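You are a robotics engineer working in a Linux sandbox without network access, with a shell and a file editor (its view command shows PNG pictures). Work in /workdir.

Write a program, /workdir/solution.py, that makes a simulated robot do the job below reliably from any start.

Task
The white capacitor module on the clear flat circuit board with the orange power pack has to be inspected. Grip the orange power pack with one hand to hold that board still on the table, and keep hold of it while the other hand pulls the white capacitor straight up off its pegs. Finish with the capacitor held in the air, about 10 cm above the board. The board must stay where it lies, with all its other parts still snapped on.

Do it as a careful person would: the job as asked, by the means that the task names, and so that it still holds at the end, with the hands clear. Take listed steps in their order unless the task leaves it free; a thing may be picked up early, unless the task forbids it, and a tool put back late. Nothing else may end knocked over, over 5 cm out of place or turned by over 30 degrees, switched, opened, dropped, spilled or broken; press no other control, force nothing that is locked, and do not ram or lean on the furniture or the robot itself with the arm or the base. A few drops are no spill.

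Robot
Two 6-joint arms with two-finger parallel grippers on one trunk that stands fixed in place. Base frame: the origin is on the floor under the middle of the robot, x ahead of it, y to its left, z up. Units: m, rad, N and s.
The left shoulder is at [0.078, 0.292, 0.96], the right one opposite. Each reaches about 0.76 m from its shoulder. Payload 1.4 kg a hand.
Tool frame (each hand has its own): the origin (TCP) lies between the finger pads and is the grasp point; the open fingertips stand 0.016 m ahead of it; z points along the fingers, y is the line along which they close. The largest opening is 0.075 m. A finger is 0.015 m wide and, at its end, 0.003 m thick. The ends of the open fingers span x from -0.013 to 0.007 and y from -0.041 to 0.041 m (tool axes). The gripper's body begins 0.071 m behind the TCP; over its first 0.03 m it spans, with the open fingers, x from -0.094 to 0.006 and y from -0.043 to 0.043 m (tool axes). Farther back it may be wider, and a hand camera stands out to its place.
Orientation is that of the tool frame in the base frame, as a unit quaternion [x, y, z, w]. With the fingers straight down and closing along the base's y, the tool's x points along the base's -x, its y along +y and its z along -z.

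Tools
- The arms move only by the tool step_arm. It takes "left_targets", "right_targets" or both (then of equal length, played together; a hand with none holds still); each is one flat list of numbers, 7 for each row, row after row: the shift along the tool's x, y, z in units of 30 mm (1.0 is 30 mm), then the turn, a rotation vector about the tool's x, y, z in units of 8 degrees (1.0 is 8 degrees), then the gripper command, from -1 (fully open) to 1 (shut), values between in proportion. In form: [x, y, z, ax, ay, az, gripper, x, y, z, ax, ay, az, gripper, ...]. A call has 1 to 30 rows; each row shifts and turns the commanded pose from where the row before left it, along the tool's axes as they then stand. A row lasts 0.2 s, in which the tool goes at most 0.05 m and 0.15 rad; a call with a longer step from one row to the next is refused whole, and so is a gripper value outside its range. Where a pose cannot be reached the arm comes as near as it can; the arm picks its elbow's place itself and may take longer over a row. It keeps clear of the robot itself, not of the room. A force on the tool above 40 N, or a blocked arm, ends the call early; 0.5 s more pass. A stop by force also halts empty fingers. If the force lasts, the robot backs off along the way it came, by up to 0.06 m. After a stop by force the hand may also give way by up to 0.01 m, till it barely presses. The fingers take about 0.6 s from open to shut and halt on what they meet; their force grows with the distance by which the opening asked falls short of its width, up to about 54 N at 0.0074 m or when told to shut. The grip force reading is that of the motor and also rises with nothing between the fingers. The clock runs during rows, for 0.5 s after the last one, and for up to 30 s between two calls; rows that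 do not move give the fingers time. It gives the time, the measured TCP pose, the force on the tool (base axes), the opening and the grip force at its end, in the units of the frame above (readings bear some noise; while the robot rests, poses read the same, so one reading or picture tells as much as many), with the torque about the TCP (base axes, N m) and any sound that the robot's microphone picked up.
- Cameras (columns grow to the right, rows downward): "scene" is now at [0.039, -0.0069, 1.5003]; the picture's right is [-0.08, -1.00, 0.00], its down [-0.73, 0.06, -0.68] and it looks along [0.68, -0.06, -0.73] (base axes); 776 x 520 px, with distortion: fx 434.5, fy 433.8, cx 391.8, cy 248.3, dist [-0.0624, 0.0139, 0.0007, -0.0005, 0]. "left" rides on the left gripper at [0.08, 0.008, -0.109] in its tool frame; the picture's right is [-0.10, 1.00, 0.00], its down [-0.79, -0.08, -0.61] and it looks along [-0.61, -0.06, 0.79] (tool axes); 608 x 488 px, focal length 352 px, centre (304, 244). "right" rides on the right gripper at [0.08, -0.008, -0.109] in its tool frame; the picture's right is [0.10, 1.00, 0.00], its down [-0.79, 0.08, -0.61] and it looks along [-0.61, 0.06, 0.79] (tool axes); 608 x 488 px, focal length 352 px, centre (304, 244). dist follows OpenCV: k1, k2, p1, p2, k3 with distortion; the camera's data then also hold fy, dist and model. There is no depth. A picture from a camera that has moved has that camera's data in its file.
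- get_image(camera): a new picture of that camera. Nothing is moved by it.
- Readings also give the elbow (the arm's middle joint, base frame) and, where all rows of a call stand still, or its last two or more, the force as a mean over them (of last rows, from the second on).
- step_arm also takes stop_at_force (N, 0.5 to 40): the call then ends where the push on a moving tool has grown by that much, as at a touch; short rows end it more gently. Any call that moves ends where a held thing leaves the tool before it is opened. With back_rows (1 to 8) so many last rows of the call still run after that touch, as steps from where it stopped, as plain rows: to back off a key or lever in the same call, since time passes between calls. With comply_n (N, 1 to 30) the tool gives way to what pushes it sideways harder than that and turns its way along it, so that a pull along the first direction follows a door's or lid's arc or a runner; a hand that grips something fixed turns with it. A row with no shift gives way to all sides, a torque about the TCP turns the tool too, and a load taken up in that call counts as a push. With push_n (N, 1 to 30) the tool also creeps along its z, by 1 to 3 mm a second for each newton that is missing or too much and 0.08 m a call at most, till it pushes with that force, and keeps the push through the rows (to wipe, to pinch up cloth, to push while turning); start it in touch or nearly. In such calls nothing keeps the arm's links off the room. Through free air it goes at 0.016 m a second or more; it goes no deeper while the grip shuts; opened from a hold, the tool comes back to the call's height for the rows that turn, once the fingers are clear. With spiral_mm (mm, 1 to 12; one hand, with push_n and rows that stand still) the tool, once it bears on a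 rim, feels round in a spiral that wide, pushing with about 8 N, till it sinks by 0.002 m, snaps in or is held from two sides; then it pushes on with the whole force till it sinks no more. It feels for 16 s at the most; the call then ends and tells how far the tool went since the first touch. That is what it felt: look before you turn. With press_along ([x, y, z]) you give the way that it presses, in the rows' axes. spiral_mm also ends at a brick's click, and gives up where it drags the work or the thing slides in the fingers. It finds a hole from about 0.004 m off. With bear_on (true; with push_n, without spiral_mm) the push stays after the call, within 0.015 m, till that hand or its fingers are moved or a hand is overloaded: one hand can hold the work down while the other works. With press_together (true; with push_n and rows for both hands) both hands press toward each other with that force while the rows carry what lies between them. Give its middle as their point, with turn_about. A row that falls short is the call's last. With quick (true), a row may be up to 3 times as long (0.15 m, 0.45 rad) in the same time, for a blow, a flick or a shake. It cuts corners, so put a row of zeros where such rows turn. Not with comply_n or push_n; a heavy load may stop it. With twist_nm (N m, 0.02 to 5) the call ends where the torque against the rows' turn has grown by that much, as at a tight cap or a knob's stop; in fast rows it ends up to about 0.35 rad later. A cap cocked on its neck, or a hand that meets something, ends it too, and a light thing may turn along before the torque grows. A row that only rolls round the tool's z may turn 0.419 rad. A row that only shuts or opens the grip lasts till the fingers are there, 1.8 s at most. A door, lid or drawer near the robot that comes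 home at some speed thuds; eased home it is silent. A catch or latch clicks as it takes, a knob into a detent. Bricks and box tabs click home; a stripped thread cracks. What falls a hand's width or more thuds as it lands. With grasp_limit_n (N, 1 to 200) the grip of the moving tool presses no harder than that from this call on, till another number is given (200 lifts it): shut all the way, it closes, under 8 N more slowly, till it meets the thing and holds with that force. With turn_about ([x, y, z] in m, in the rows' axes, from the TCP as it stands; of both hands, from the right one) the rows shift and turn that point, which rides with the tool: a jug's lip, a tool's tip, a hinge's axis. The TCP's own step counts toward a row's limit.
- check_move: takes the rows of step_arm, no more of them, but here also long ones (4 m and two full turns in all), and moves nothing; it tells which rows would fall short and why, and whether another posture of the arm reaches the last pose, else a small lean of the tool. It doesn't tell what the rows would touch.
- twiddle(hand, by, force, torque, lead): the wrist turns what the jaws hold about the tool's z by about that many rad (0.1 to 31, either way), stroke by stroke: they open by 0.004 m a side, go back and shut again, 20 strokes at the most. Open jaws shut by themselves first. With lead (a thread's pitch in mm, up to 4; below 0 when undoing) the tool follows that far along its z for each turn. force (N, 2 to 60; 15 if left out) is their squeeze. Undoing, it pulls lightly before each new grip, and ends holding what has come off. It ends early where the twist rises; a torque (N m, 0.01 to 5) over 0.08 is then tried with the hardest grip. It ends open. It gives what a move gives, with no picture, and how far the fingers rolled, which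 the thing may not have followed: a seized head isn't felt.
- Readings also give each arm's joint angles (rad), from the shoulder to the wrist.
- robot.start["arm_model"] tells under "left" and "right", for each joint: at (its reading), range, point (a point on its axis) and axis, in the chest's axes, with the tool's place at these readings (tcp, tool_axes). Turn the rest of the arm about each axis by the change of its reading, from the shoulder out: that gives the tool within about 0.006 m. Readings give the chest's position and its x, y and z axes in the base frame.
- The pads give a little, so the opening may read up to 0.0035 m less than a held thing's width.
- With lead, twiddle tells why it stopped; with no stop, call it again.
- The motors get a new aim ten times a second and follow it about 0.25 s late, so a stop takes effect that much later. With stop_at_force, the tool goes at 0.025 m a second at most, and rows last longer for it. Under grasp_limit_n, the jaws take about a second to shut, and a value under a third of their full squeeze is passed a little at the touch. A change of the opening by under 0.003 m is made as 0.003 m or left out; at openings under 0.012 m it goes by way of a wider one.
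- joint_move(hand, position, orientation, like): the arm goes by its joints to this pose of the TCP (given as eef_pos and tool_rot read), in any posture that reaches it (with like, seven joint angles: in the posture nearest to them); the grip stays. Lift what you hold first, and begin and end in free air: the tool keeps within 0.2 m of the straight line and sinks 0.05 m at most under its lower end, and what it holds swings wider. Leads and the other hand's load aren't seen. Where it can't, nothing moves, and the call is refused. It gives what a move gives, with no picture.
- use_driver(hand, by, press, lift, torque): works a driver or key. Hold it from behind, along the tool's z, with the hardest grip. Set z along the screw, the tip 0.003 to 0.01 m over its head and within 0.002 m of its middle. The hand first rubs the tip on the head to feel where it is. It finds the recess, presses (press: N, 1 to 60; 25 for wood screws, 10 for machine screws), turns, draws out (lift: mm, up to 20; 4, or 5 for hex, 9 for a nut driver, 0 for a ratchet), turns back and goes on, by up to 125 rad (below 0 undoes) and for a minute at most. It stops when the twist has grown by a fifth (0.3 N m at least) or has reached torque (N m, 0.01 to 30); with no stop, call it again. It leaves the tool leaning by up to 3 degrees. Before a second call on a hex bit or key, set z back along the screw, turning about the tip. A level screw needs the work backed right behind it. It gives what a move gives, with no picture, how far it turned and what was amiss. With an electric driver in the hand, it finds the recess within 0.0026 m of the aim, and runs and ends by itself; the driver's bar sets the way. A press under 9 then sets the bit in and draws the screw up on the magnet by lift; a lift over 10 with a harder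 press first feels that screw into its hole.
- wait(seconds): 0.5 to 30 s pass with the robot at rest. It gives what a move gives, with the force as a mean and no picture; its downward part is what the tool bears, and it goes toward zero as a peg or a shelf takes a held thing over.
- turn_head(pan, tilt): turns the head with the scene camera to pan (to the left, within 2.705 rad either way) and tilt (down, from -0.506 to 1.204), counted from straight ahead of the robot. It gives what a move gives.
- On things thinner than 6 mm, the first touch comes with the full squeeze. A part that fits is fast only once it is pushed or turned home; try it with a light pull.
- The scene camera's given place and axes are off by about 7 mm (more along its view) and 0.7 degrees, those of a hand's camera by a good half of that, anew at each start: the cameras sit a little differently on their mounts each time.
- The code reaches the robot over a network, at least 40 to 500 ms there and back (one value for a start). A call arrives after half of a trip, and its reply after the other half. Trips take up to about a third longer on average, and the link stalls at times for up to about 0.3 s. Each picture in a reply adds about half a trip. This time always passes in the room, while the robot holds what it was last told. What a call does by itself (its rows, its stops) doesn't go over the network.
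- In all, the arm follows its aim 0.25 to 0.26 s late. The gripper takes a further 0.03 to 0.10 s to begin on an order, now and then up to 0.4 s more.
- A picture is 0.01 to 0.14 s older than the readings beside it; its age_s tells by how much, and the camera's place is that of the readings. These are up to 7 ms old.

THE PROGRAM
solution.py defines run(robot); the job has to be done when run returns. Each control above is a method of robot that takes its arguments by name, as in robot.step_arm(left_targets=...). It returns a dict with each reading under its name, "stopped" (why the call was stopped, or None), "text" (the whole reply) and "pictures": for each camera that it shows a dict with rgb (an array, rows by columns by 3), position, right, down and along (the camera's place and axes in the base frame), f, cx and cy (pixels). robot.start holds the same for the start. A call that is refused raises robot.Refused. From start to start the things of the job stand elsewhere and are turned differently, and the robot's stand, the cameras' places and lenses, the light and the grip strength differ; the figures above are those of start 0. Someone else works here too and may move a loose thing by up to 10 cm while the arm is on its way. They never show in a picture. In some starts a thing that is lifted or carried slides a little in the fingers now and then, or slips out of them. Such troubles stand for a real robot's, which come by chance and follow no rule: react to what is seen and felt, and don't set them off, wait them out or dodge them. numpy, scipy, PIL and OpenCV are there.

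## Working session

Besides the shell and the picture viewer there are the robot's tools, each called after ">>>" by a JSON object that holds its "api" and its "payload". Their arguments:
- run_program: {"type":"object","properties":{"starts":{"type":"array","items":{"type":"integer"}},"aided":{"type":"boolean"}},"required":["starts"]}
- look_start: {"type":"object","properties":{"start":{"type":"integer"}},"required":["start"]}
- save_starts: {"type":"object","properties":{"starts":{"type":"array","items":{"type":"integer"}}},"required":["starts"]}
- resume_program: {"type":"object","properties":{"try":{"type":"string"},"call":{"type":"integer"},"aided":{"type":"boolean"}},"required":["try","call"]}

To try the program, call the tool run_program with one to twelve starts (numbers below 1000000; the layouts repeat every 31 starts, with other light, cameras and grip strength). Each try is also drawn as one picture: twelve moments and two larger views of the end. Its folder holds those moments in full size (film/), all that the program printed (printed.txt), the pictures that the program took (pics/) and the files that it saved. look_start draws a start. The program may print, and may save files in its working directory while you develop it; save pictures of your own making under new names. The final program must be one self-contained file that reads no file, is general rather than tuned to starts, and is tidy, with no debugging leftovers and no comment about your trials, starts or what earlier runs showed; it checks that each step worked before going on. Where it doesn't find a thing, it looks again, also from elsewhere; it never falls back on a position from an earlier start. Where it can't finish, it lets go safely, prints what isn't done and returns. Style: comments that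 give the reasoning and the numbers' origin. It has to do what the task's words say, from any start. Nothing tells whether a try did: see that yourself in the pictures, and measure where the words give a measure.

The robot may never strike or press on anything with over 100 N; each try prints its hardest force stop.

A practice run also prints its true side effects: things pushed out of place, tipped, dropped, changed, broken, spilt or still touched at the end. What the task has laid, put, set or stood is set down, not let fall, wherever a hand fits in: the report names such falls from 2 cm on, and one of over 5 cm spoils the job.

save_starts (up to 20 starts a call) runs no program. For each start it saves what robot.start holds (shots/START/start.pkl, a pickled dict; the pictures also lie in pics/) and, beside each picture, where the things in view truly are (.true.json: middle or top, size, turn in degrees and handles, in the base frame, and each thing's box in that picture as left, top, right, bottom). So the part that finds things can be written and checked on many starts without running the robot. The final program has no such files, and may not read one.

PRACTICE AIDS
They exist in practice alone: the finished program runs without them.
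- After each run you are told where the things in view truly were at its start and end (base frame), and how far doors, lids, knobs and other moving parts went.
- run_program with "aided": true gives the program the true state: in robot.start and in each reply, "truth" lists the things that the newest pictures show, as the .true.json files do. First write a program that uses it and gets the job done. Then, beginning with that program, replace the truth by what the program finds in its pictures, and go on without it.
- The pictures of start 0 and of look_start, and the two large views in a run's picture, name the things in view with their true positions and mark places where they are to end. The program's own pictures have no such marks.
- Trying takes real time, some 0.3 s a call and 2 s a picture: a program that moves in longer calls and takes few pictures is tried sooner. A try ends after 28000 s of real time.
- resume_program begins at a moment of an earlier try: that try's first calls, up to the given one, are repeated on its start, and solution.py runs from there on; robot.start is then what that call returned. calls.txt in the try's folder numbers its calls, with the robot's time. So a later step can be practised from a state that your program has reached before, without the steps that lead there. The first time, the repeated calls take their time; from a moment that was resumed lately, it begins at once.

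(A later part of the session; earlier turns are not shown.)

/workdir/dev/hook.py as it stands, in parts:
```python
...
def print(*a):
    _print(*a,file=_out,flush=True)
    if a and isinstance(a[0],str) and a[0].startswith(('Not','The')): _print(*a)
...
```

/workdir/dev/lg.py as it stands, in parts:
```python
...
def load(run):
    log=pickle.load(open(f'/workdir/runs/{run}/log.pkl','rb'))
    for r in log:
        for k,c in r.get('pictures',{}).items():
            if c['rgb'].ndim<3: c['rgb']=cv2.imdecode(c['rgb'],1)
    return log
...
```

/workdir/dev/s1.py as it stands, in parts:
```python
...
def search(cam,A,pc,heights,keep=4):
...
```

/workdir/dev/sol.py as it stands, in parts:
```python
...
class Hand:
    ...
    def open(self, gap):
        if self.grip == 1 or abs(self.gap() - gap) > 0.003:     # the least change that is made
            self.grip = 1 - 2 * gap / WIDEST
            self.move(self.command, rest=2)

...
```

>>> {"api": "run_program", "payload": {"starts": [133,136,138,155,156,175,65,76,158,177,132,154], "aided": true}}

```text
start 133: the program ran to its end; ended at 77 s after 70 calls; force stops 0; side effects: none; picture: runs/070_start133/film.png
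truly, at the start (base frame, m): power pack middle [0.508, -0.016, 0.816], turned 20.0 degrees; capacitor module middle [0.506, 0.192, 0.81], turned 20.0 degrees; lead middle [0.488, -0.035, 0.843]; tapped resistor middle [0.509, 0.104, 0.81], turned 20.0 degrees; jack plug middle [0.491, 0.0, 0.835], turned 20.0 degrees; upper medium link middle [0.552, 0.149, 0.817], turned 20.0 degrees; short link middle [0.556, 0.18, 0.81], turned 20.0 degrees; short link middle [0.548, 0.118, 0.81], turned 20.0 degrees; short link middle [0.523, 0.064, 0.817], turned 20.0 degrees; circuit board middle [0.54, 0.1, 0.804], turned 20.0 degrees; lower medium link middle [0.528, 0.051, 0.81], turned 20.0 degrees; short link middle [0.524, 0.02, 0.81], turned 20.0 degrees; tapped resistor middle [0.588, 0.132, 0.81], turned 20.0 degrees; main switch middle [0.554, -0.029, 0.824], slid to 0.0 (shut 0.0, open 0.006); slide switch module middle [0.557, -0.028, 0.817], turned 20.0 degrees; short link middle [0.602, 0.093, 0.817], turned 20.0 degrees
truly, at the end (base frame, m): power pack middle [0.509, -0.015, 0.816], turned 20.0 degrees; capacitor module middle [0.51, 0.193, 0.912], turned 20.0 degrees; lead middle [0.488, -0.034, 0.843]; jack plug middle [0.491, 0.001, 0.835], turned 20.0 degrees; main switch middle [0.554, -0.028, 0.824], slid to 0.0 (shut 0.0, open 0.006); short link middle [0.525, 0.021, 0.81], turned 20.0 degrees; slide switch module middle [0.557, -0.027, 0.817], turned 20.0 degrees; upper medium link middle [0.552, 0.15, 0.817], turned 20.0 degrees; short link middle [0.556, 0.181, 0.81], turned 20.0 degrees; lower medium link middle [0.528, 0.052, 0.81], turned 20.0 degrees; short link middle [0.524, 0.065, 0.817], turned 20.0 degrees; short link middle [0.549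, 0.119, 0.81], turned 20.0 degrees; tapped resistor middle [0.509, 0.104, 0.81], turned 20.0 degrees; short link middle [0.595, 0.031, 0.817], turned 20.0 degrees; tapped resistor middle [0.588, 0.133, 0.81], turned 20.0 degrees; circuit board middle [0.54, 0.101, 0.804], turned 20.0 degrees
truly, parts that move: main switch slides from 0 (shut) to 6 (open) mm: 0 at the start, 0 to 0 on the way, 0 at the end
The capacitor is held 10 cm above the board.

start 136: the program ran to its end; ended at 69 s after 70 calls; force stops 0; side effects: none; picture: runs/070_start136/film.png
truly, at the start (base frame, m): power pack middle [0.508, -0.116, 0.816], turned 20.0 degrees; capacitor module middle [0.506, 0.092, 0.81], turned 20.0 degrees; lead middle [0.488, -0.135, 0.843]; jack plug middle [0.491, -0.1, 0.835], turned 20.0 degrees; tapped resistor middle [0.509, 0.004, 0.81], turned 20.0 degrees; upper medium link middle [0.552, 0.049, 0.817], turned 20.0 degrees; short link middle [0.556, 0.08, 0.81], turned 20.0 degrees; short link middle [0.524, -0.08, 0.81], turned 20.0 degrees; main switch middle [0.554, -0.129, 0.824], slid to 0.0 (shut 0.0, open 0.006); short link middle [0.548, 0.018, 0.81], turned 20.0 degrees; short link middle [0.523, -0.036, 0.817], turned 20.0 degrees; circuit board middle [0.54, 0.0, 0.804], turned 20.0 degrees; lower medium link middle [0.528, -0.049, 0.81], turned 20.0 degrees; slide switch module middle [0.557, -0.128, 0.817], turned 20.0 degrees; tapped resistor middle [0.588, 0.032, 0.81], turned 20.0 degrees; short link middle [0.595, -0.069, 0.817], turned 20.0 degrees
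truly, at the end (base frame, m): power pack middle [0.51, -0.118, 0.816], turned 20.0 degrees; capacitor module middle [0.504, 0.091, 0.909], turned 20.0 degrees; lead middle [0.489, -0.137, 0.843]; jack plug middle [0.492, -0.101, 0.835], turned 20.0 degrees; main switch middle [0.556, -0.13, 0.824], slid to 0.0 (shut 0.0, open 0.006); short link middle [0.526, -0.081, 0.81], turned 20.0 degrees; slide switch module middle [0.558, -0.129, 0.817], turned 20.0 degrees; upper medium link middle [0.552, 0.048, 0.817], turned 20.0 degrees; short link middle [0.556, 0.079, 0.81], turned 20.0 degrees; lower medium link middle [0.529, -0.05, 0.81], turned 20.0 degrees; short link middle [0.524, -0.037, 0.817], turned 20.0 degrees; short link middle [0.549, 0.017, 0.81], turned 20.0 degrees; tapped resistor middle [0.51, 0.002, 0.81], turned 20.0 degrees; short link middle [0.596, -0.07, 0.817], turned 20.0 degrees; tapped resistor middle [0.588, 0.031, 0.81], turned 20.0 degrees; circuit board middle [0.541, -0.001, 0.804], turned 20.0 degrees
truly, parts that move: main switch slides from 0 (shut) to 6 (open) mm: 0 at the start, 0 to 0 on the way, 0 at the end
The capacitor is held 10 cm above the board.

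start 138: the program ran to its end; ended at 83 s after 74 calls; force stops 0; side effects: none; picture: runs/070_start138/film.png
truly, at the start (base frame, m): power pack middle [0.508, -0.116, 0.816], turned 20.0 degrees; capacitor module middle [0.506, 0.092, 0.81], turned 20.0 degrees; lead middle [0.488, -0.135, 0.843]; jack plug middle [0.491, -0.1, 0.835], turned 20.0 degrees; tapped resistor middle [0.509, 0.004, 0.81], turned 20.0 degrees; short link middle [0.524, -0.08, 0.81], turned 20.0 degrees; upper medium link middle [0.552, 0.049, 0.817], turned 20.0 degrees; main switch middle [0.554, -0.129, 0.824], slid to 0.0 (shut 0.0, open 0.006); short link middle [0.556, 0.08, 0.81], turned 20.0 degrees; short link middle [0.523, -0.036, 0.817], turned 20.0 degrees; lower medium link middle [0.528, -0.049, 0.81], turned 20.0 degrees; slide switch module middle [0.557, -0.128, 0.817], turned 20.0 degrees; short link middle [0.548, 0.018, 0.81], turned 20.0 degrees; circuit board middle [0.54, 0.0, 0.804], turned 20.0 degrees; tapped resistor middle [0.588, 0.032, 0.81], turned 20.0 degrees; short link middle [0.595, -0.069, 0.817], turned 20.0 degrees
truly, at the end (base frame, m): power pack middle [0.51, -0.117, 0.816], turned 20.0 degrees; capacitor module middle [0.505, 0.093, 0.909], turned 21.0 degrees; lead middle [0.489, -0.136, 0.843]; jack plug middle [0.492, -0.101, 0.835], turned 20.0 degrees; main switch middle [0.555, -0.129, 0.824], slid to 0.0 (shut 0.0, open 0.006); short link middle [0.525, -0.081, 0.81], turned 20.0 degrees; slide switch module middle [0.558, -0.128, 0.817], turned 20.0 degrees; upper medium link middle [0.552, 0.049, 0.817], turned 20.0 degrees; short link middle [0.556, 0.08, 0.81], turned 20.0 degrees; lower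 medium link middle [0.529, -0.049, 0.81], turned 20.0 degrees; short link middle [0.524, -0.036, 0.817], turned 20.0 degrees; short link middle [0.549, 0.018, 0.81], turned 20.0 degrees; tapped resistor middle [0.509, 0.003, 0.81], turned 20.0 degrees; short link middle [0.596, -0.069, 0.817], turned 20.0 degrees; tapped resistor middle [0.588, 0.032, 0.81], turned 20.0 degrees; circuit board middle [0.541, 0.0, 0.804], turned 20.0 degrees
truly, parts that move: main switch slides from 0 (shut) to 6 (open) mm: 0 at the start, 0 to 0 on the way, 0 at the end
The capacitor is held 10 cm above the board.

start 155: the program ran to its end; ended at 85 s after 74 calls; force stops 0; side effects: none; picture: runs/070_start155/film.png
truly, at the start (base frame, m): power pack middle [0.508, -0.066, 0.816], turned 20.0 degrees; capacitor module middle [0.506, 0.142, 0.81], turned 20.0 degrees; short link middle [0.556, 0.13, 0.81], turned 20.0 degrees; tapped resistor middle [0.509, 0.054, 0.81], turned 20.0 degrees; upper medium link middle [0.552, 0.099, 0.817], turned 20.0 degrees; short link middle [0.548, 0.068, 0.81], turned 20.0 degrees; circuit board middle [0.54, 0.05, 0.804], turned 20.0 degrees; short link middle [0.523, 0.014, 0.817], turned 20.0 degrees; tapped resistor middle [0.588, 0.082, 0.81], turned 20.0 degrees; lower medium link middle [0.528, 0.001, 0.81], turned 20.0 degrees; jack plug middle [0.491, -0.05, 0.835], turned 20.0 degrees; short link middle [0.524, -0.03, 0.81], turned 20.0 degrees; short link middle [0.602, 0.043, 0.817], turned 20.0 degrees; lead middle [0.488, -0.085, 0.843]; tapped resistor middle [0.59, -0.006, 0.81], turned 20.0 degrees; short link middle [0.595, -0.019, 0.817], turned 20.0 degrees
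truly, at the end (base frame, m): power pack middle [0.51, -0.067, 0.816], turned 20.0 degrees; capacitor module middle [0.51, 0.14, 0.913], turned 21.0 degrees; lead middle [0.489, -0.086, 0.843]; jack plug middle [0.492, -0.05, 0.835], turned 20.0 degrees; main switch middle [0.555, -0.079, 0.824], slid to 0.0 (shut 0.0, open 0.006); short link middle [0.526, -0.031, 0.81], turned 20.0 degrees; slide switch module middle [0.558, -0.078, 0.817], turned 20.0 degrees; upper medium link middle [0.553, 0.099, 0.817], turned 20.0 degrees; short link middle [0.556, 0.13, 0.81], turned 20.0 degrees; lower medium link middle [0.529, 0.0, 0.81], turned 20.0 degrees; short link middle [0.524, 0.014, 0.817], turned 20.0 degrees; short link middle [0.549, 0.068, 0.81], turned 20.0 degrees; tapped resistor middle [0.51, 0.053, 0.81], turned 20.0 degrees; short link middle [0.596, -0.02, 0.817], turned 20.0 degrees; tapped resistor middle [0.589, 0.082, 0.81], turned 20.0 degrees; circuit board middle [0.541, 0.05, 0.804], turned 20.0 degrees
truly, parts that move: main switch slides from 0 (shut) to 6 (open) mm: 0 at the start, 0 to 0 on the way, 0 at the end
The capacitor is held 10 cm above the board.

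start 156: the program ran to its end; ended at 62 s after 70 calls; force stops 0; side effects: none; picture: runs/070_start156/film.png
truly, at the start (base frame, m): power pack middle [0.508, -0.016, 0.816], turned 20.0 degrees; capacitor module middle [0.506, 0.192, 0.81], turned 20.0 degrees; jack plug middle [0.491, 0.0, 0.835], turned 20.0 degrees; tapped resistor middle [0.509, 0.104, 0.81], turned 20.0 degrees; lead middle [0.488, -0.035, 0.843]; short link middle [0.523, 0.064, 0.817], turned 20.0 degrees; lower medium link middle [0.528, 0.051, 0.81], turned 20.0 degrees; short link middle [0.524, 0.02, 0.81], turned 20.0 degrees; circuit board middle [0.54, 0.1, 0.804], turned 20.0 degrees; upper medium link middle [0.552, 0.149, 0.817], turned 20.0 degrees; short link middle [0.548, 0.118, 0.81], turned 20.0 degrees; short link middle [0.556, 0.18, 0.81], turned 20.0 degrees; main switch middle [0.554, -0.029, 0.824], slid to 0.0 (shut 0.0, open 0.006); tapped resistor middle [0.588, 0.132, 0.81], turned 20.0 degrees; slide switch module middle [0.557, -0.028, 0.817], turned 20.0 degrees; short link middle [0.602, 0.093, 0.817], turned 20.0 degrees
truly, at the end (base frame, m): power pack middle [0.509, -0.016, 0.816], turned 20.0 degrees; capacitor module middle [0.511, 0.191, 0.913], turned 20.0 degrees; lead middle [0.488, -0.035, 0.843]; jack plug middle [0.491, 0.0, 0.835], turned 20.0 degrees; main switch middle [0.554, -0.029, 0.824], slid to 0.0 (shut 0.0, open 0.006); short link middle [0.525, 0.02, 0.81], turned 20.0 degrees; slide switch module middle [0.557, -0.028, 0.817], turned 20.0 degrees; upper medium link middle [0.552, 0.149, 0.817], turned 20.0 degrees; lower medium link middle [0.528, 0.051, 0.81], turned 20.0 degrees; short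 link middle [0.556, 0.18, 0.81], turned 20.0 degrees; short link middle [0.524, 0.064, 0.817], turned 20.0 degrees; short link middle [0.549, 0.118, 0.81], turned 20.0 degrees; tapped resistor middle [0.509, 0.104, 0.81], turned 20.0 degrees; short link middle [0.595, 0.031, 0.817], turned 20.0 degrees; tapped resistor middle [0.588, 0.133, 0.81], turned 20.0 degrees; circuit board middle [0.54, 0.1, 0.804], turned 20.0 degrees
truly, parts that move: main switch slides from 0 (shut) to 6 (open) mm: 0 at the start, 0 to 0 on the way, 0 at the end
The capacitor is held 10 cm above the board.

start 175: the program ran to its end; ended at 148 s after 147 calls; force stops 0; side effects: none; picture: runs/070_start175/film.png
truly, at the start (base frame, m): power pack middle [0.558, -0.016, 0.816], turned 20.0 degrees; capacitor module middle [0.556, 0.192, 0.81], turned 20.0 degrees; tapped resistor middle [0.559, 0.104, 0.81], turned 20.0 degrees; upper medium link middle [0.602, 0.149, 0.817], turned 20.0 degrees; short link middle [0.606, 0.18, 0.81], turned 20.0 degrees; short link middle [0.573, 0.064, 0.817], turned 20.0 degrees; short link middle [0.598, 0.118, 0.81], turned 20.0 degrees; circuit board middle [0.59, 0.1, 0.804], turned 20.0 degrees; jack plug middle [0.541, 0.0, 0.835], turned 20.0 degrees; lower medium link middle [0.578, 0.051, 0.81], turned 20.0 degrees; lead middle [0.538, -0.035, 0.843]; short link middle [0.574, 0.02, 0.81], turned 20.0 degrees; tapped resistor middle [0.638, 0.132, 0.81], turned 20.0 degrees; short link middle [0.652, 0.093, 0.817], turned 20.0 degrees; tapped resistor middle [0.64, 0.044, 0.81], turned 20.0 degrees; main switch middle [0.604, -0.029, 0.824], slid to 0.0 (shut 0.0, open 0.006)
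truly, at the end (base frame, m): power pack middle [0.561, -0.014, 0.816], turned 20.0 degrees; capacitor module middle [0.562, 0.193, 0.911], turned 20.0 degrees; lead middle [0.54, -0.033, 0.843]; jack plug middle [0.544, 0.002, 0.835], turned 20.0 degrees; main switch middle [0.607, -0.027, 0.824], slid to 0.0 (shut 0.0, open 0.006); short link middle [0.577, 0.022, 0.81], turned 20.0 degrees; slide switch module middle [0.61, -0.026, 0.817], turned 20.0 degrees; upper medium link middle [0.605, 0.151, 0.817], turned 20.0 degrees; short link middle [0.609, 0.182, 0.81], turned 20.0 degrees; lower medium link middle [0.581, 0.053, 0.81], turned 20.0 degrees; short link middle [0.576, 0.066, 0.817], turned 20.0 degrees; short link middle [0.602, 0.12, 0.81], turned 20.0 degrees; tapped resistor middle [0.562, 0.106, 0.81], turned 20.0 degrees; tapped resistor middle [0.641, 0.134, 0.81], turned 20.0 degrees; circuit board middle [0.593, 0.102, 0.804], turned 20.0 degrees; short link middle [0.648, 0.032, 0.817], turned 20.0 degrees
truly, parts that move: main switch slides from 0 (shut) to 6 (open) mm: 0 at the start, 0 to 0 on the way, 0 at the end
The capacitor is held 10 cm above the board.

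start 65: the program ran to its end; ended at 78 s after 74 calls; force stops 0; side effects: none; picture: runs/070_start65/film.png
truly, at the start (base frame, m): power pack middle [0.508, -0.066, 0.816], turned 20.0 degrees; capacitor module middle [0.506, 0.142, 0.81], turned 20.0 degrees; lead middle [0.488, -0.085, 0.843]; jack plug middle [0.491, -0.05, 0.835], turned 20.0 degrees; tapped resistor middle [0.509, 0.054, 0.81], turned 20.0 degrees; short link middle [0.524, -0.03, 0.81], turned 20.0 degrees; main switch middle [0.554, -0.079, 0.824], slid to 0.0 (shut 0.0, open 0.006); slide switch module middle [0.557, -0.078, 0.817], turned 20.0 degrees; short link middle [0.523, 0.014, 0.817], turned 20.0 degrees; upper medium link middle [0.552, 0.099, 0.817], turned 20.0 degrees; lower medium link middle [0.528, 0.001, 0.81], turned 20.0 degrees; short link middle [0.556, 0.13, 0.81], turned 20.0 degrees; short link middle [0.548, 0.068, 0.81], turned 20.0 degrees; circuit board middle [0.54, 0.05, 0.804], turned 20.0 degrees; tapped resistor middle [0.588, 0.082, 0.81], turned 20.0 degrees; short link middle [0.595, -0.019, 0.817], turned 20.0 degrees
truly, at the end (base frame, m): power pack middle [0.509, -0.066, 0.816], turned 20.0 degrees; capacitor module middle [0.504, 0.143, 0.906], turned 20.0 degrees; lead middle [0.488, -0.085, 0.843]; jack plug middle [0.491, -0.049, 0.835], turned 20.0 degrees; main switch middle [0.555, -0.079, 0.824], slid to 0.0 (shut 0.0, open 0.006); short link middle [0.525, -0.03, 0.81], turned 20.0 degrees; slide switch module middle [0.557, -0.077, 0.817], turned 20.0 degrees; upper medium link middle [0.553, 0.1, 0.817], turned 20.0 degrees; short link middle [0.556, 0.131, 0.81], turned 20.0 degrees; lower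 medium link middle [0.529, 0.001, 0.81], turned 20.0 degrees; short link middle [0.524, 0.015, 0.817], turned 20.0 degrees; short link middle [0.549, 0.068, 0.81], turned 20.0 degrees; tapped resistor middle [0.51, 0.054, 0.81], turned 20.0 degrees; short link middle [0.596, -0.019, 0.817], turned 20.0 degrees; tapped resistor middle [0.589, 0.083, 0.81], turned 20.0 degrees; circuit board middle [0.541, 0.05, 0.804], turned 20.0 degrees
truly, parts that move: main switch slides from 0 (shut) to 6 (open) mm: 0 at the start, 0 to 0 on the way, 0 at the end
The capacitor is held 10 cm above the board.

start 76: the program ran to its end; ended at 70 s after 74 calls; force stops 0; side effects: none; picture: runs/070_start76/film.png
truly, at the start (base frame, m): power pack middle [0.508, -0.116, 0.816], turned 20.0 degrees; capacitor module middle [0.506, 0.092, 0.81], turned 20.0 degrees; lead middle [0.488, -0.135, 0.843]; jack plug middle [0.491, -0.1, 0.835], turned 20.0 degrees; tapped resistor middle [0.509, 0.004, 0.81], turned 20.0 degrees; short link middle [0.524, -0.08, 0.81], turned 20.0 degrees; upper medium link middle [0.552, 0.049, 0.817], turned 20.0 degrees; main switch middle [0.554, -0.129, 0.824], slid to 0.0 (shut 0.0, open 0.006); short link middle [0.556, 0.08, 0.81], turned 20.0 degrees; short link middle [0.523, -0.036, 0.817], turned 20.0 degrees; lower medium link middle [0.528, -0.049, 0.81], turned 20.0 degrees; slide switch module middle [0.557, -0.128, 0.817], turned 20.0 degrees; short link middle [0.548, 0.018, 0.81], turned 20.0 degrees; circuit board middle [0.54, 0.0, 0.804], turned 20.0 degrees; tapped resistor middle [0.588, 0.032, 0.81], turned 20.0 degrees; short link middle [0.595, -0.069, 0.817], turned 20.0 degrees
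truly, at the end (base frame, m): power pack middle [0.509, -0.114, 0.816], turned 20.0 degrees; capacitor module middle [0.506, 0.094, 0.912], turned 20.0 degrees; lead middle [0.488, -0.133, 0.843]; jack plug middle [0.491, -0.098, 0.835], turned 20.0 degrees; main switch middle [0.554, -0.127, 0.824], slid to -0.0 (shut 0.0, open 0.006); short link middle [0.525, -0.078, 0.81], turned 20.0 degrees; slide switch module middle [0.557, -0.126, 0.817], turned 20.0 degrees; lower medium link middle [0.528, -0.047, 0.81], turned 20.0 degrees; short link middle [0.524, -0.034, 0.817], turned 20.0 degrees; upper medium link middle [0.553, 0.051, 0.817], turned 20.0 degrees; short link middle [0.556, 0.082, 0.81], turned 20.0 degrees; short link middle [0.549, 0.02, 0.81], turned 20.0 degrees; tapped resistor middle [0.51, 0.006, 0.81], turned 20.0 degrees; short link middle [0.595, -0.067, 0.817], turned 20.0 degrees; tapped resistor middle [0.591, -0.054, 0.81], turned 20.0 degrees; tapped resistor middle [0.589, 0.034, 0.81], turned 20.0 degrees
truly, parts that move: main switch slides from 0 (shut) to 6 (open) mm: 0 at the start, 0 to 0 on the way, -0 at the end
The capacitor is held 10 cm above the board.

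start 158: the program ran to its end; ended at 73 s after 75 calls; force stops 0; side effects: none; picture: runs/070_start158/film.png
truly, at the start (base frame, m): power pack middle [0.508, -0.066, 0.816], turned 20.0 degrees; capacitor module middle [0.506, 0.142, 0.81], turned 20.0 degrees; tapped resistor middle [0.509, 0.054, 0.81], turned 20.0 degrees; upper medium link middle [0.552, 0.099, 0.817], turned 20.0 degrees; short link middle [0.523, 0.014, 0.817], turned 20.0 degrees; jack plug middle [0.491, -0.05, 0.835], turned 20.0 degrees; short link middle [0.556, 0.13, 0.81], turned 20.0 degrees; short link middle [0.548, 0.068, 0.81], turned 20.0 degrees; circuit board middle [0.54, 0.05, 0.804], turned 20.0 degrees; lower medium link middle [0.528, 0.001, 0.81], turned 20.0 degrees; lead middle [0.488, -0.085, 0.843]; short link middle [0.524, -0.03, 0.81], turned 20.0 degrees; tapped resistor middle [0.588, 0.082, 0.81], turned 20.0 degrees; short link middle [0.602, 0.043, 0.817], turned 20.0 degrees; tapped resistor middle [0.59, -0.006, 0.81], turned 20.0 degrees; main switch middle [0.554, -0.079, 0.824], slid to 0.0 (shut 0.0, open 0.006)
truly, at the end (base frame, m): power pack middle [0.509, -0.067, 0.816], turned 20.0 degrees; capacitor module middle [0.506, 0.141, 0.91], turned 20.0 degrees; lead middle [0.489, -0.086, 0.843]; jack plug middle [0.492, -0.05, 0.835], turned 20.0 degrees; main switch middle [0.555, -0.079, 0.824], slid to 0.0 (shut 0.0, open 0.006); short link middle [0.525, -0.03, 0.81], turned 20.0 degrees; slide switch module middle [0.558, -0.078, 0.817], turned 20.0 degrees; upper medium link middle [0.552, 0.099, 0.817], turned 20.0 degrees; short link middle [0.556, 0.13, 0.81], turned 20.0 degrees; lower medium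 link middle [0.529, 0.001, 0.81], turned 20.0 degrees; short link middle [0.524, 0.014, 0.817], turned 20.0 degrees; short link middle [0.549, 0.068, 0.81], turned 20.0 degrees; tapped resistor middle [0.51, 0.053, 0.81], turned 20.0 degrees; short link middle [0.596, -0.02, 0.817], turned 20.0 degrees; tapped resistor middle [0.588, 0.082, 0.81], turned 20.0 degrees; circuit board middle [0.541, 0.05, 0.804], turned 20.0 degrees
truly, parts that move: main switch slides from 0 (shut) to 6 (open) mm: 0 at the start, 0 to 0 on the way, 0 at the end
The capacitor is held 10 cm above the board.

start 177: the program ran to its end; ended at 73 s after 70 calls; force stops 0; side effects: none; picture: runs/070_start177/film.png
truly, at the start (base frame, m): power pack middle [0.558, -0.066, 0.816], turned 20.0 degrees; capacitor module middle [0.556, 0.142, 0.81], turned 20.0 degrees; lead middle [0.538, -0.085, 0.843]; jack plug middle [0.541, -0.05, 0.835], turned 20.0 degrees; tapped resistor middle [0.559, 0.054, 0.81], turned 20.0 degrees; short link middle [0.574, -0.03, 0.81], turned 20.0 degrees; short link middle [0.606, 0.13, 0.81], turned 20.0 degrees; upper medium link middle [0.602, 0.099, 0.817], turned 20.0 degrees; main switch middle [0.604, -0.079, 0.824], slid to 0.0 (shut 0.0, open 0.006); short link middle [0.573, 0.014, 0.817], turned 20.0 degrees; lower medium link middle [0.578, 0.001, 0.81], turned 20.0 degrees; slide switch module middle [0.607, -0.078, 0.817], turned 20.0 degrees; short link middle [0.598, 0.068, 0.81], turned 20.0 degrees; circuit board middle [0.59, 0.05, 0.804], turned 20.0 degrees; tapped resistor middle [0.638, 0.082, 0.81], turned 20.0 degrees; short link middle [0.645, -0.019, 0.817], turned 20.0 degrees
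truly, at the end (base frame, m): power pack middle [0.561, -0.066, 0.816], turned 20.0 degrees; capacitor module middle [0.558, 0.141, 0.912], turned 20.0 degrees; lead middle [0.54, -0.085, 0.843]; jack plug middle [0.543, -0.05, 0.835], turned 20.0 degrees; main switch middle [0.607, -0.079, 0.824], slid to 0.0 (shut 0.0, open 0.006); short link middle [0.577, -0.03, 0.81], turned 20.0 degrees; slide switch module middle [0.609, -0.078, 0.817], turned 20.0 degrees; upper medium link middle [0.604, 0.099, 0.817], turned 20.0 degrees; lower medium link middle [0.58, 0.001, 0.81], turned 20.0 degrees; short link middle [0.576, 0.014, 0.817], turned 20.0 degrees; short link middle [0.607, 0.13, 0.81], turned 20.0 degrees; short link middle [0.6, 0.068, 0.81], turned 20.0 degrees; tapped resistor middle [0.561, 0.054, 0.81], turned 20.0 degrees; short link middle [0.647, -0.019, 0.817], turned 20.0 degrees; tapped resistor middle [0.64, 0.082, 0.81], turned 20.0 degrees; tapped resistor middle [0.643, -0.006, 0.81], turned 20.0 degrees
truly, parts that move: main switch slides from 0 (shut) to 6 (open) mm: 0 at the start, 0 to 0 on the way, 0 at the end
The capacitor is held 10 cm above the board.

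start 132: the program ran to its end; ended at 88 s after 74 calls; force stops 0; side effects: none; picture: runs/070_start132/film.png
truly, at the start (base frame, m): power pack middle [0.508, -0.066, 0.816], turned 20.0 degrees; capacitor module middle [0.506, 0.142, 0.81], turned 20.0 degrees; lead middle [0.488, -0.085, 0.843]; jack plug middle [0.491, -0.05, 0.835], turned 20.0 degrees; tapped resistor middle [0.509, 0.054, 0.81], turned 20.0 degrees; short link middle [0.524, -0.03, 0.81], turned 20.0 degrees; main switch middle [0.554, -0.079, 0.824], slid to 0.0 (shut 0.0, open 0.006); upper medium link middle [0.552, 0.099, 0.817], turned 20.0 degrees; slide switch module middle [0.557, -0.078, 0.817], turned 20.0 degrees; short link middle [0.523, 0.014, 0.817], turned 20.0 degrees; short link middle [0.556, 0.13, 0.81], turned 20.0 degrees; lower medium link middle [0.528, 0.001, 0.81], turned 20.0 degrees; short link middle [0.548, 0.068, 0.81], turned 20.0 degrees; circuit board middle [0.54, 0.05, 0.804], turned 20.0 degrees; tapped resistor middle [0.588, 0.082, 0.81], turned 20.0 degrees; short link middle [0.595, -0.019, 0.817], turned 20.0 degrees
truly, at the end (base frame, m): power pack middle [0.509, -0.067, 0.816], turned 20.0 degrees; capacitor module middle [0.506, 0.14, 0.911], turned 21.0 degrees; lead middle [0.489, -0.086, 0.843]; jack plug middle [0.492, -0.051, 0.835], turned 20.0 degrees; main switch middle [0.555, -0.08, 0.824], slid to 0.0 (shut 0.0, open 0.006); short link middle [0.525, -0.031, 0.81], turned 20.0 degrees; slide switch module middle [0.558, -0.079, 0.817], turned 20.0 degrees; upper medium link middle [0.552, 0.098, 0.817], turned 20.0 degrees; short link middle [0.556, 0.129, 0.81], turned 20.0 degrees; lower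 medium link middle [0.529, 0.0, 0.81], turned 20.0 degrees; short link middle [0.524, 0.013, 0.817], turned 20.0 degrees; short link middle [0.549, 0.067, 0.81], turned 20.0 degrees; tapped resistor middle [0.509, 0.053, 0.81], turned 20.0 degrees; tapped resistor middle [0.588, 0.082, 0.81], turned 20.0 degrees; short link middle [0.596, -0.02, 0.817], turned 20.0 degrees; circuit board middle [0.541, 0.049, 0.804], turned 20.0 degrees
truly, parts that move: main switch slides from 0 (shut) to 6 (open) mm: 0 at the start, 0 to 0 on the way, 0 at the end
The capacitor is held 10 cm above the board.

start 154: the program ran to its end; ended at 95 s after 75 calls; force stops 0; side effects: none; picture: runs/070_start154/film.png
truly, at the start (base frame, m): power pack middle [0.508, -0.116, 0.816], turned 20.0 degrees; capacitor module middle [0.506, 0.092, 0.81], turned 20.0 degrees; tapped resistor middle [0.509, 0.004, 0.81], turned 20.0 degrees; jack plug middle [0.491, -0.1, 0.835], turned 20.0 degrees; short link middle [0.523, -0.036, 0.817], turned 20.0 degrees; upper medium link middle [0.552, 0.049, 0.817], turned 20.0 degrees; lead middle [0.488, -0.135, 0.843]; short link middle [0.556, 0.08, 0.81], turned 20.0 degrees; short link middle [0.548, 0.018, 0.81], turned 20.0 degrees; circuit board middle [0.54, 0.0, 0.804], turned 20.0 degrees; lower medium link middle [0.528, -0.049, 0.81], turned 20.0 degrees; short link middle [0.524, -0.08, 0.81], turned 20.0 degrees; tapped resistor middle [0.588, 0.032, 0.81], turned 20.0 degrees; short link middle [0.602, -0.007, 0.817], turned 20.0 degrees; main switch middle [0.554, -0.129, 0.824], slid to 0.0 (shut 0.0, open 0.006); tapped resistor middle [0.59, -0.056, 0.81], turned 20.0 degrees
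truly, at the end (base frame, m): power pack middle [0.51, -0.117, 0.816], turned 20.0 degrees; capacitor module middle [0.506, 0.09, 0.913], turned 20.0 degrees; lead middle [0.489, -0.136, 0.843]; jack plug middle [0.492, -0.101, 0.835], turned 20.0 degrees; main switch middle [0.555, -0.13, 0.824], slid to 0.0 (shut 0.0, open 0.006); short link middle [0.526, -0.081, 0.81], turned 20.0 degrees; slide switch module middle [0.558, -0.129, 0.817], turned 20.0 degrees; upper medium link middle [0.553, 0.048, 0.817], turned 20.0 degrees; short link middle [0.556, 0.079, 0.81], turned 20.0 degrees; lower medium link middle [0.529, -0.05, 0.81], turned 20.0 degrees; short link middle [0.524, -0.037, 0.817], turned 20.0 degrees; short link middle [0.549, 0.017, 0.81], turned 20.0 degrees; tapped resistor middle [0.51, 0.003, 0.81], turned 20.0 degrees; tapped resistor middle [0.589, 0.031, 0.81], turned 20.0 degrees; circuit board middle [0.541, -0.001, 0.804], turned 20.0 degrees; short link middle [0.596, -0.07, 0.817], turned 20.0 degrees
truly, parts that move: main switch slides from 0 (shut) to 6 (open) mm: 0 at the start, 0 to 0 on the way, 0 at the end
The capacitor is held 10 cm above the board.
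```

```bash
cd /workdir && cp dev/sol_v5.py solution.py; python dev/touch.py 'runs/070_*'
```

```text
0 070_start155 c44 lean16 v98.8 dv-0.2 -1.2 w6.8 sink2.1 lag5 dt6.4 g22.3 f1.7
0 070_start156 c40 lean14 v99.0 dv-1.0 -1.4 w7.3 sink2.4 lag4 dt1.5 g22.4 f1.7
2 070_start154 c43 lean26 v97.5 dv+0.6 +0.6 w8.9 sink3.5 lag5 dt6.8 g22.4 f1.1
2 070_start76 c40 lean18 v98.3 dv-0.8 -0.2 w6.6 sink1.6 lag5 dt1.7 g22.2 f2.0
3 070_start136 c40 lean24 v98.5 dv-0.5 -0.5 w9.2 sink3.5 lag6 dt1.7 g22.4 f1.5
5 070_start132 c42 lean18 v98.5 dv-1.2 -1.3 w7.5 sink1.5 lag5 dt6.5 g22.3 f1.4
5 070_start138 c40 lean18 v98.6 dv-0.8 -0.7 w8.7 sink3.7 lag5 dt6.4 g22.4 f1.5
5 070_start158 c43 lean18 v97.8 dv-0.1 -0.2 w9.0 sink4.0 lag6 dt6.2 g22.3 f1.6
5 070_start177 c40 lean26 v98.2 dv+0.2 +0.1 w6.4 sink1.0 lag5 dt1.8 g22.3 f1.8
5 070_start65 c40 lean16 v97.5 dv+0.1 -0.1 w8.4 sink1.5 lag5 dt6.3 g22.4 f1.4
6 070_start133 c40 lean14 v97.1 dv+1.2 +1.4 w9.5 sink3.9 lag6 dt1.6 g22.4 f1.6
6 070_start175 c117 lean24 v98.1 dv+0.3 -0.3 w8.7 sink2.4 lag5 dt1.7 g22.4 f1.3
```

```bash
cd /workdir && grep -v "^       \[" runs/070_start175/trace.txt | sed -n '38,100p' | sed -E 's/ +/ /g; s/cal \[[^]]*\]//; s/ F \[[^]]*\]//; s/ rot \[[^]]*\]//; s/ sag.*//' | cut -c1-110 | head -64
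```

```text
 lean right 32
 lean left 24
48 R tip [-75.5 -85.8 62.8] lag [-1. 0.7 7.8] gap 64.1 0.1 t 49.1
 49 R look True [(32, 0.7)]  tip [-77.1 -85.2 62.9] o [590.3 101. 799.2] yaw 21.3
51 R tip [-74.3 -85.1 32.6] lag [-1.8 2.6 7.8] gap 64.1 0.1 t 52.3
 52 R look True [(23, 0.5), (23, 0.5), (22, 0.48), (19, 0.41)]  tip [-74.5 -85.1 31.9] o [590.9 99.4 799.3] ya
54 R tip [-72.4 -85.3 18.9] lag [-0.1 3.6 9.7] gap 64.1 0.0 t 56.2
56 R tip [-75.8 -86.7 12.8] lag [-0.9 3.7 6. ] gap 64.1 0.1 t 57.8
58 R tip [-75.8 -86.9 12.9] lag [-1.3 3.5 3.5] gap 64.1 0.1 t 59.4
60 R tip [-75.8 -87. 11.3] lag [-1.8 3.3 -0.6] gap 64.1 0.1 t 61.0
62 R tip [-76.4 -88.4 11.3] lag [-2.2 1.7 -4.3] gap 64.1 0.0 t 62.5
64 R tip [-76.8 -88.4 11.3] lag [-3.1 0.3 -7.9] gap 64.1 0.1 t 64.1
66 R tip [-75.1 -87.9 14.4] lag [-2.5 0.1 -8.4] gap 64.1 0.1 t 65.7
68 R tip [-75.4 -87.2 14.5] lag [-2.9 -0. -9.8] gap 64.1 0.1 t 67.0
70 R tip [-77.4 -86.1 12.4] lag [0.8 0.4 7.8] gap 64.1 0.1 t 69.2
72 R tip [-81. -86.7 27. ] lag [-2. -1.2 -7.6] gap 64.1 0.1 t 71.5
 lean right 30
74 R tip [-97.5 -88.2 88.4] lag [ -0.6 -1.8 -11.5] gap 64.1 0.1 t 74.0
 lean right 32
 lean left 24
76 R tip [-91.8 -87.6 93.9] lag [-1.1 -1. -7.5] gap 64.1 0.0 t 76.0
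76 L tip [-20.5 98.2 94.5] lag [-1.6 -0.3 3. ] gap 75.0 0.0 t 76.0
 77 R look True [(36, 0.77)]  tip [-92.1 -89.4 93.1] o [589. 101.4 799.9] yaw 21.4
 78 L look True [(29, 0.91)]  tip [-20.5 98.1 94.6] o [592.8 102.6 796. ] yaw 20.5
 lean right 32
 lean left 24
80 R tip [-75.6 -85.9 62.9] lag [-1. 0.7 7.9] gap 64.1 0.1 t 79.9
 81 R look True [(32, 0.7)]  tip [-76.8 -85.2 62.8] o [590.2 101. 799.6] yaw 21.3
83 R tip [-74.2 -84.7 32.3] lag [-1.4 2.9 7.9] gap 64.1 0.0 t 83.1
 84 R look True [(22, 0.48), (22, 0.48), (5, 0.11), (8, 0.17)]  tip [-74.3 -84.8 32.3] o [590.4 100.3 799.2] y
86 R tip [-73.1 -86.3 18.7] lag [0. 3.5 9.7] gap 64.1 0.0 t 87.0
88 R tip [-75.8 -87.2 12.9] lag [-0.6 3.2 6.1] gap 64.1 0.0 t 88.6
90 R tip [-75.8 -88. 10.1] lag [-0.8 2.1 0.8] gap 64.1 0.0 t 90.1
92 R tip [-75.9 -87.7 10.3] lag [-1.2 1.5 -3.5] gap 64.1 0.1 t 91.9
94 R tip [-76.7 -88.1 10.9] lag [-2.2 0.2 -7.3] gap 64.1 0.0 t 93.7
96 R tip [-75.3 -87.4 18.2] lag [-1.8 0.2 -3.9] gap 64.1 0.1 t 95.4
98 R tip [-75.9 -87.4 12.8] lag [-2.4 0. -1.1] gap 64.1 0.0 t 97.4
100 R tip [-74.4 -87.1 13. ] lag [-1.2 0.7 -1. ] gap 54.9 12.3 t 100.8
102 R tip [-71.5 -87.2 12.5] lag [ 1.3 1.6 15.5] gap 54.9 12.4 t 103.5
104 R tip [-71.6 -87.1 12.3] lag [ 1.2 1.7 15.3] gap 54.9 13.1 t 105.3
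 105 L look True [(29, 0.88)]  tip [-24.2 96.8 94.5] o [596. 104.9 795.8] yaw 20.3
 lean left 24
107 L tip [-7.9 98.3 58.3] lag [-3.6 -1.2 3.3] gap 75.0 0.1 t 108.4
 108 L look True [(19, 0.86)]  tip [-8.7 97.8 57.8] o [596.8 105.5 796.1] yaw 20.5
110 L tip [-5.7 96.4 58.5] lag [-0.6 -1.6 3.7] gap 36.1 0.2 t 111.1
112 L tip [-2.1 97.2 36.2] lag [ 1.3 -1.6 7.9] gap 36.1 0.0 t 113.5
 113 L look True [(14, 0.67)]  tip [-2.4 97.4 36.9] o [597.1 105.4 795.1] yaw 20.5
115 L tip [-3.4 98.3 8.7] lag [ 1.9 -1.1 7.8] gap 36.1 0.1 t 116.8
117 L tip [-3.6 98.1 8.7] lag [ 1.8 -1.4 5.2] gap 36.1 0.0 t 118.2
119 L tip [-4.1 98.4 8.4] lag [ 1.3 -1.3 4.9] gap 22.4 1.3 t 119.9
121 L tip [-3.8 98. 6.4] lag [ 1.7 -1.5 13.4] gap 22.4 1.8 t 122.1
123 L tip [-3.7 97.8 6.3] lag [ 1.8 -1.7 13.3] gap 22.1 4.5 t 125.0
125 L tip [-3.8 97.8 6.3] lag [ 1.7 -1.7 13.3] gap 21.6 18.5 t 126.8
127 L tip [-3.7 97.8 6.3] lag [ 1.8 -1.7 13.3] gap 21.3 53.1 t 128.6
129 L tip [-4.2 96.6 7.5] lag [ -1.9 0.4 -12.1] gap 21.3 53.1 t 130.9
 !! 131 ['heard: pop']
131 L tip [-5.6 97.5 28.9] lag [ -3.3 0.7 -10.7] gap 21.3 53.5 t 133.3
 132 L look True [(13, 0.68)]  tip [-4.6 99.2 27. ] o [596.5 103.3 796.8] yaw 20.4
134 L tip [ -0.8 96.2 107.7] lag [-0.3 0.4 -8.2] gap 21.3 53.6 t 136.6
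 135 L look True [(24, 0.96)]  tip [ -1. 95.6 107.8] o [596.2 103.7 796.8] yaw 20.2
 136 L look True [(24, 0.96)]  tip [ -1.2 95.5 107.9] o [596.4 103.8 796.6] yaw 20.2
138 L tip [ -2.1 96. 105.7] lag [-0.9 0.1 -2.2] gap 21.3 53.8 t 139.3
140 R tip [-73.1 -88.2 10.7] lag [0.2 0.2 0.6] gap 62.7 0.0 t 141.0
```

```bash
cd /workdir && cat > dev/t15.py <<'E'
import pickle,glob,sys,numpy as np
from scipy.spatial.transform import Rotation
np.set_printoptions(precision=1,suppress=True,linewidth=200)
for d in sorted(glob.glob('runs/070_*')):
    log=pickle.load(open(d+'/log.pkl','rb')); out=[]
    looks=[r for r in log if 'state' in r and r['args']['camera']=='left'][-3:]
    for r in looks:
        s=r['state']; c=r['pictures']['left']
        read=np.c_[c['right'],c['down'],c['along']]@s['axes'].T
        T=Rotation.from_euler('z',-s['yaw']).as_matrix()@s['sag']@read
        y=T[:,1]; t=[t for t in r['truth'] if t['name']=='capacitor module']
        out.append('roll %+.1f yaw %+.1f'%(np.degrees(-y[2]),np.degrees(-y[0]))+(' true %s %s'%(t[0]['yaw'],t[0]['tilt']) if t else ''))
    print(d[9:],' | '.join(out))
print(t)
E
python dev/t15.py
```

```text
start132 roll +0.1 yaw +0.3 true 21.0 0 | roll +0.1 yaw +0.3 true 21.0 0 | roll +0.1 yaw +0.2 true 21.0 0
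start133 roll +0.4 yaw -0.1 true 20.0 0 | roll +0.4 yaw -0.1 true 20.0 0 | roll +0.5 yaw -0.0 true 20.0 0
start136 roll +0.1 yaw +0.3 true 20.0 0 | roll +0.1 yaw +0.3 true 20.0 0 | roll -0.2 yaw +0.2 true 20.0 0
start138 roll +0.5 yaw +0.3 true 21.0 0 | roll -0.2 yaw -0.0 true 21.0 1 | roll -0.3 yaw -0.0 true 21.0 1
start154 roll -0.2 yaw +0.2 true 20.0 0 | roll -0.2 yaw +0.2 true 20.0 0 | roll -0.3 yaw +0.2 true 20.0 1
start155 roll +0.5 yaw +0.3 true 21.0 0 | roll +0.4 yaw +0.4 true 21.0 0 | roll +0.5 yaw +0.3 true 21.0 0
start156 roll +0.5 yaw +0.2 true 20.0 1 | roll +0.6 yaw +0.2 true 20.0 1 | roll +0.7 yaw +0.3 true 20.0 1
start158 roll +0.1 yaw +0.1 true 20.0 0 | roll +0.1 yaw +0.2 true 20.0 0 | roll +0.1 yaw +0.1 true 20.0 0
start175 roll +0.4 yaw +0.2 true 20.0 0 | roll +0.4 yaw +0.2 true 20.0 0 | roll +0.2 yaw +0.2 true 20.0 0
start177 roll +0.4 yaw -0.3 true 20.0 0 | roll +0.4 yaw -0.2 true 20.0 0 | roll +0.2 yaw -0.3 true 20.0 0
start65 roll +0.3 yaw +0.3 true 20.0 1 | roll -0.4 yaw +0.3 true 20.0 1 | roll -0.5 yaw +0.3 true 20.0 1
start76 roll +0.3 yaw +0.1 true 20.0 1 | roll +0.1 yaw +0.1 true 20.0 1 | roll +0.1 yaw +0.3 true 20.0 1
[{'name': 'capacitor module', 'centre': [0.506, 0.094, 0.912], 'size': [0.078, 0.022, 0.011], 'yaw': 20.0, 'tilt': 1, 'foot_top_z': [0.906, 0.918]}]
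```

```bash
cd /workdir && for d in runs/05[4789]*; do if grep -q "^WS" $d/solution.py; then echo "== $d"; cut -c1-200 $d/printed.txt | sed -E 's/ +/ /g' | head -14; fi; done; echo; for d in runs/0{55,60,61,70}_*; do python - "$d" <<'E'
import sys,re
d=sys.argv[1]; L=open(d+'/trace.txt').read().split('\n'); prev=None; n=0; lean=0
for l in L:
    if 'lean right' in l: lean=l.split()[-1]
    m=re.search(r'(\d+) R tip \[(.*?)\].*gap ([\d.]+)',l)
    if m:
        w=float(m.group(2).split()[2]); g=float(m.group(3))
        if prev is not None and prev>=24>w: n+=1
        if g<60:
            if n>1 or w<14.5: print(d[5:],'lean',lean,'descents',n,'w',w,'gap',g)
            break
        prev=w
E
done
```

```text
055_start138 lean 14 descents 1 w 14.4 gap 53.8
060_start147 lean 14 descents 1 w 13.4 gap 54.2
061_start175 lean 32 descents 1 w 10.7 gap 55.7
070_start175 lean 32 descents 3 w 13.0 gap 54.9
```

```bash
cd /workdir && grep -l "WS" runs/*/solution.py; for d in $(grep -l "^WS *=" runs/0[3-5]*/solution.py | xargs -n1 dirname); do echo "== $d"; cut -c1-190 $d/printed.txt | sed -E 's/ +/ /g' | head -12; done; grep -h "lean right" runs/0{55,60,61,70}_*/trace.txt | awk '{print $3}' | sort -n | uniq -c | tr '\n' ' '; grep -E "^[0-9]+ R tip" runs/061_start175/trace.txt | sed -n '3,16p' | sed -E 's/ +/ /g; s/ F \[[^]]*\]//; s/ rot \[[^]]*\]//' | cut -c1-90
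```

```text
runs/016_start51/solution.py
runs/017_start45/solution.py
runs/018_start42/solution.py
runs/019_start50/solution.py
runs/020_start47/solution.py
runs/021_start47/solution.py
runs/022_start43/solution.py
runs/023_start47/solution.py
runs/024_start43/solution.py
runs/026_start53/solution.py
runs/027_start53/solution.py
runs/028_start53/solution.py
runs/029_start53/solution.py
runs/032_start76/solution.py
runs/033_start65/solution.py
runs/034_start76/solution.py
runs/035_start76/solution.py
runs/036_start76/solution.py
runs/037_start76/solution.py
runs/038_start82/solution.py
runs/039_start73/solution.py
runs/040_start76/solution.py
runs/041_start76/solution.py
runs/042_start76/solution.py
runs/043_start76/solution.py
runs/044_start82/solution.py
runs/046_start34/solution.py
runs/047_start81/solution.py
runs/048_start76/solution.py
runs/054_start130/solution.py
runs/063_start155/solution.py
runs/064_start155/solution.py
runs/065_start133/solution.py
runs/065_start136/solution.py
runs/065_start138/solution.py
runs/065_start155/solution.py
runs/065_start156/solution.py
runs/065_start158/solution.py
runs/065_start175/solution.py
runs/065_start177/solution.py
runs/065_start65/solution.py
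runs/065_start76/solution.py
runs/066_start155/solution.py
runs/067_start156/solution.py
runs/068_start175/solution.py
runs/069_start138/solution.py
     51 14      28 16      30 18      19 20      19 22      14 24       2 26       6 28       9 30      11 32 10 R tip [-91. -86.4 104.3] lag [-1.1 0.1 2.8] gap 75.0 0.0 t 12.5
14 R tip [-74.5 -85.8 63.8] lag [-0.1 1.1 8.8] gap 75.0 0.0 t 16.5
17 R tip [-75.3 -84.7 61.5] lag [-0.1 0.9 7.2] gap 64.1 0.1 t 18.8
19 R tip [-75.5 -85.4 32.8] lag [-1.2 2.2 7.9] gap 64.1 0.0 t 21.2
22 R tip [-73.4 -86.1 19.5] lag [-0.6 3.3 10.3] gap 64.1 0.1 t 24.8
24 R tip [-76.2 -87.7 11.5] lag [-1.5 2.3 5.4] gap 64.1 0.1 t 26.5
26 R tip [-75.7 -88. 10.6] lag [-1.4 1.5 1. ] gap 64.1 0.2 t 28.1
28 R tip [-76.2 -88. 10.8] lag [-2. 0.5 -2.9] gap 64.1 0.1 t 29.9
30 R tip [-76.7 -87.6 11.7] lag [-3. -0.2 -6. ] gap 64.1 0.1 t 31.6
32 R tip [-76. -87.3 13.9] lag [-3.4 -0.4 -7.1] gap 64.1 0.1 t 33.1
34 R tip [-76. -87.1 14. ] lag [-4. -0.7 -8.9] gap 64.1 0.1 t 34.5
36 R tip [-74.4 -86.8 15.7] lag [-3.2 -0.1 -8.9] gap 64.1 0.0 t 35.9
38 R tip [-74. -87.1 11.3] lag [-2.9 -0.4 -1.9] gap 64.1 0.1 t 38.1
40 R tip [-73. -87.2 10.7] lag [-2. -0. -2.6] gap 55.7 14.0 t 41.4dirname: missing operand
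Try 'dirname --help' for more information.
```

```bash
cd /workdir && cut -c1-200 runs/054_start130/printed.txt | sed -E 's/ +/ /g' | head -14; grep -h "lean right 3[0-2]" -l runs/0[3-7]*/trace.txt | xargs -n1 dirname | while read d; do grep -q "_ST=" $d/solution.py || echo "$d: $(grep -E '^[0-9]+ R tip' $d/trace.txt | sed -E 's/\[ +/[/g; s/ +/ /g; s/\]//g' | awk '{w=$6; for(i=1;i<=NF;i++) if($i=="gap") g=$(i+1); if(w<24 && !done){printf "%s ", w; if(g<60){printf "g%s", g; done=1}}}')"; done
```

```text
0 19.5 1 [-74. -87.9 18.9] 7 | r0 g64.1 w19.2 | s0 g47.9 w19.8 | b0 g47.9 w19.3 | o0 g55.8 w19.7 [([0.509, -0.068, 0.816], 20.0), ([0.491, -0.051, 0.835], 20.0)]
1 19.5 1 [-75.6 -86.8 19.5] 1 | r0 g63.0 w19.5 | s0 g49.3 w17.8 | b0 g49.0 w17.3 | o0 g57.2 w19.9 [([0.51, -0.068, 0.816], 20.0), ([0.492, -0.052, 0.835], 20.0)]
2 20 1 [-75.4 -87.3 21. ] 7 | r0 g64.4 w21.5 | s0 g47.9 w20.2 | b0 g47.9 w19.5 | o0 g56.2 w20.1 [([0.51, -0.068, 0.816], 20.0), ([0.492, -0.052, 0.835], 20.0)]
3 18 1 [-75. -86.8 18. ] 7 | r0 g63.0 w18.7 | s0 g49.3 w18.8 | b0 g49.0 w18.3 | o0 g56.9 w20.8 [([0.51, -0.068, 0.816], 20.0), ([0.492, -0.052, 0.835], 20.0)]
4 16 1 [-75.7 -86.9 15.1] 4 | r0 g65.9 w17.1 | s0 g49.3 w18.1 | b0 g49.0 w17.6 | o0 g57.2 w21.2 [([0.51, -0.067, 0.816], 20.0), ([0.492, -0.051, 0.835], 20.0)]
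5 15 1 [-73.8 -86.4 15.4] 8 | r0 g64.4 w15.8 | s0 g49.3 w17.7 | b0 g49.0 w17.3 | o0 g57.2 w17.9 [([0.51, -0.068, 0.816], 20.0), ([0.492, -0.051, 0.835], 20.0)]
6 14.5 0 [-75.5 -87.3 13.4] 0 | r0 g63.4 w13.4 | s0 g54.4 w13.1 | b0 g54.4 w12.6 | o0 g62.3 w14.8 [([0.51, -0.068, 0.816], 21.0), ([0.492, -0.052, 0.835], 21.0)]
7 14.5 1 [-75.5 -87.1 13.9] 5 | r0 g63.0 w14.7 | s0 g49.3 w17.4 | b0 g49.3 w16.9 | o0 g57.2 w19.3 [([0.51, -0.068, 0.816], 21.0), ([0.492, -0.052, 0.835], 21.0)]
runs/031_start82: 16.1 16.4 14.6 g54.3
runs/045_start32: 15.4 17.3 12.8 9.7 g55.4
runs/045_start34: 19.9 16.1 12.4 10.4 g55.1
runs/049_start32: 18.1 19.2 17.2 g49.3
runs/049_start34: 16.2 16.3 17.1 g49.2
runs/049_start36: 15.7 13.7 14.1 18.1 18.1 20.2 g48.1
runs/060_start143: 15.8 16.1 17.3 g49.6
runs/060_start144: 17.2 17.6 18.3 g49.2
runs/061_start175: 19.5 11.5 10.6 10.8 11.7 13.9 14. 15.7 11.3 10.7 g55.7
runs/065_start175: 16.5 16.7 16.7 g53.2
runs/070_start175: 18.6 13.8 13.7 12. 12.1 12.2 12.4 13.6 9.6 18.9 12.8 12.9 11.3 11.3 11.3 14.4 14.5 12.4 18.7 12.9 10.1 10.3 10.9 18.2 12.8 13. g54.9
runs/070_start177: 18.5 18.5 18.2 g49.2
```

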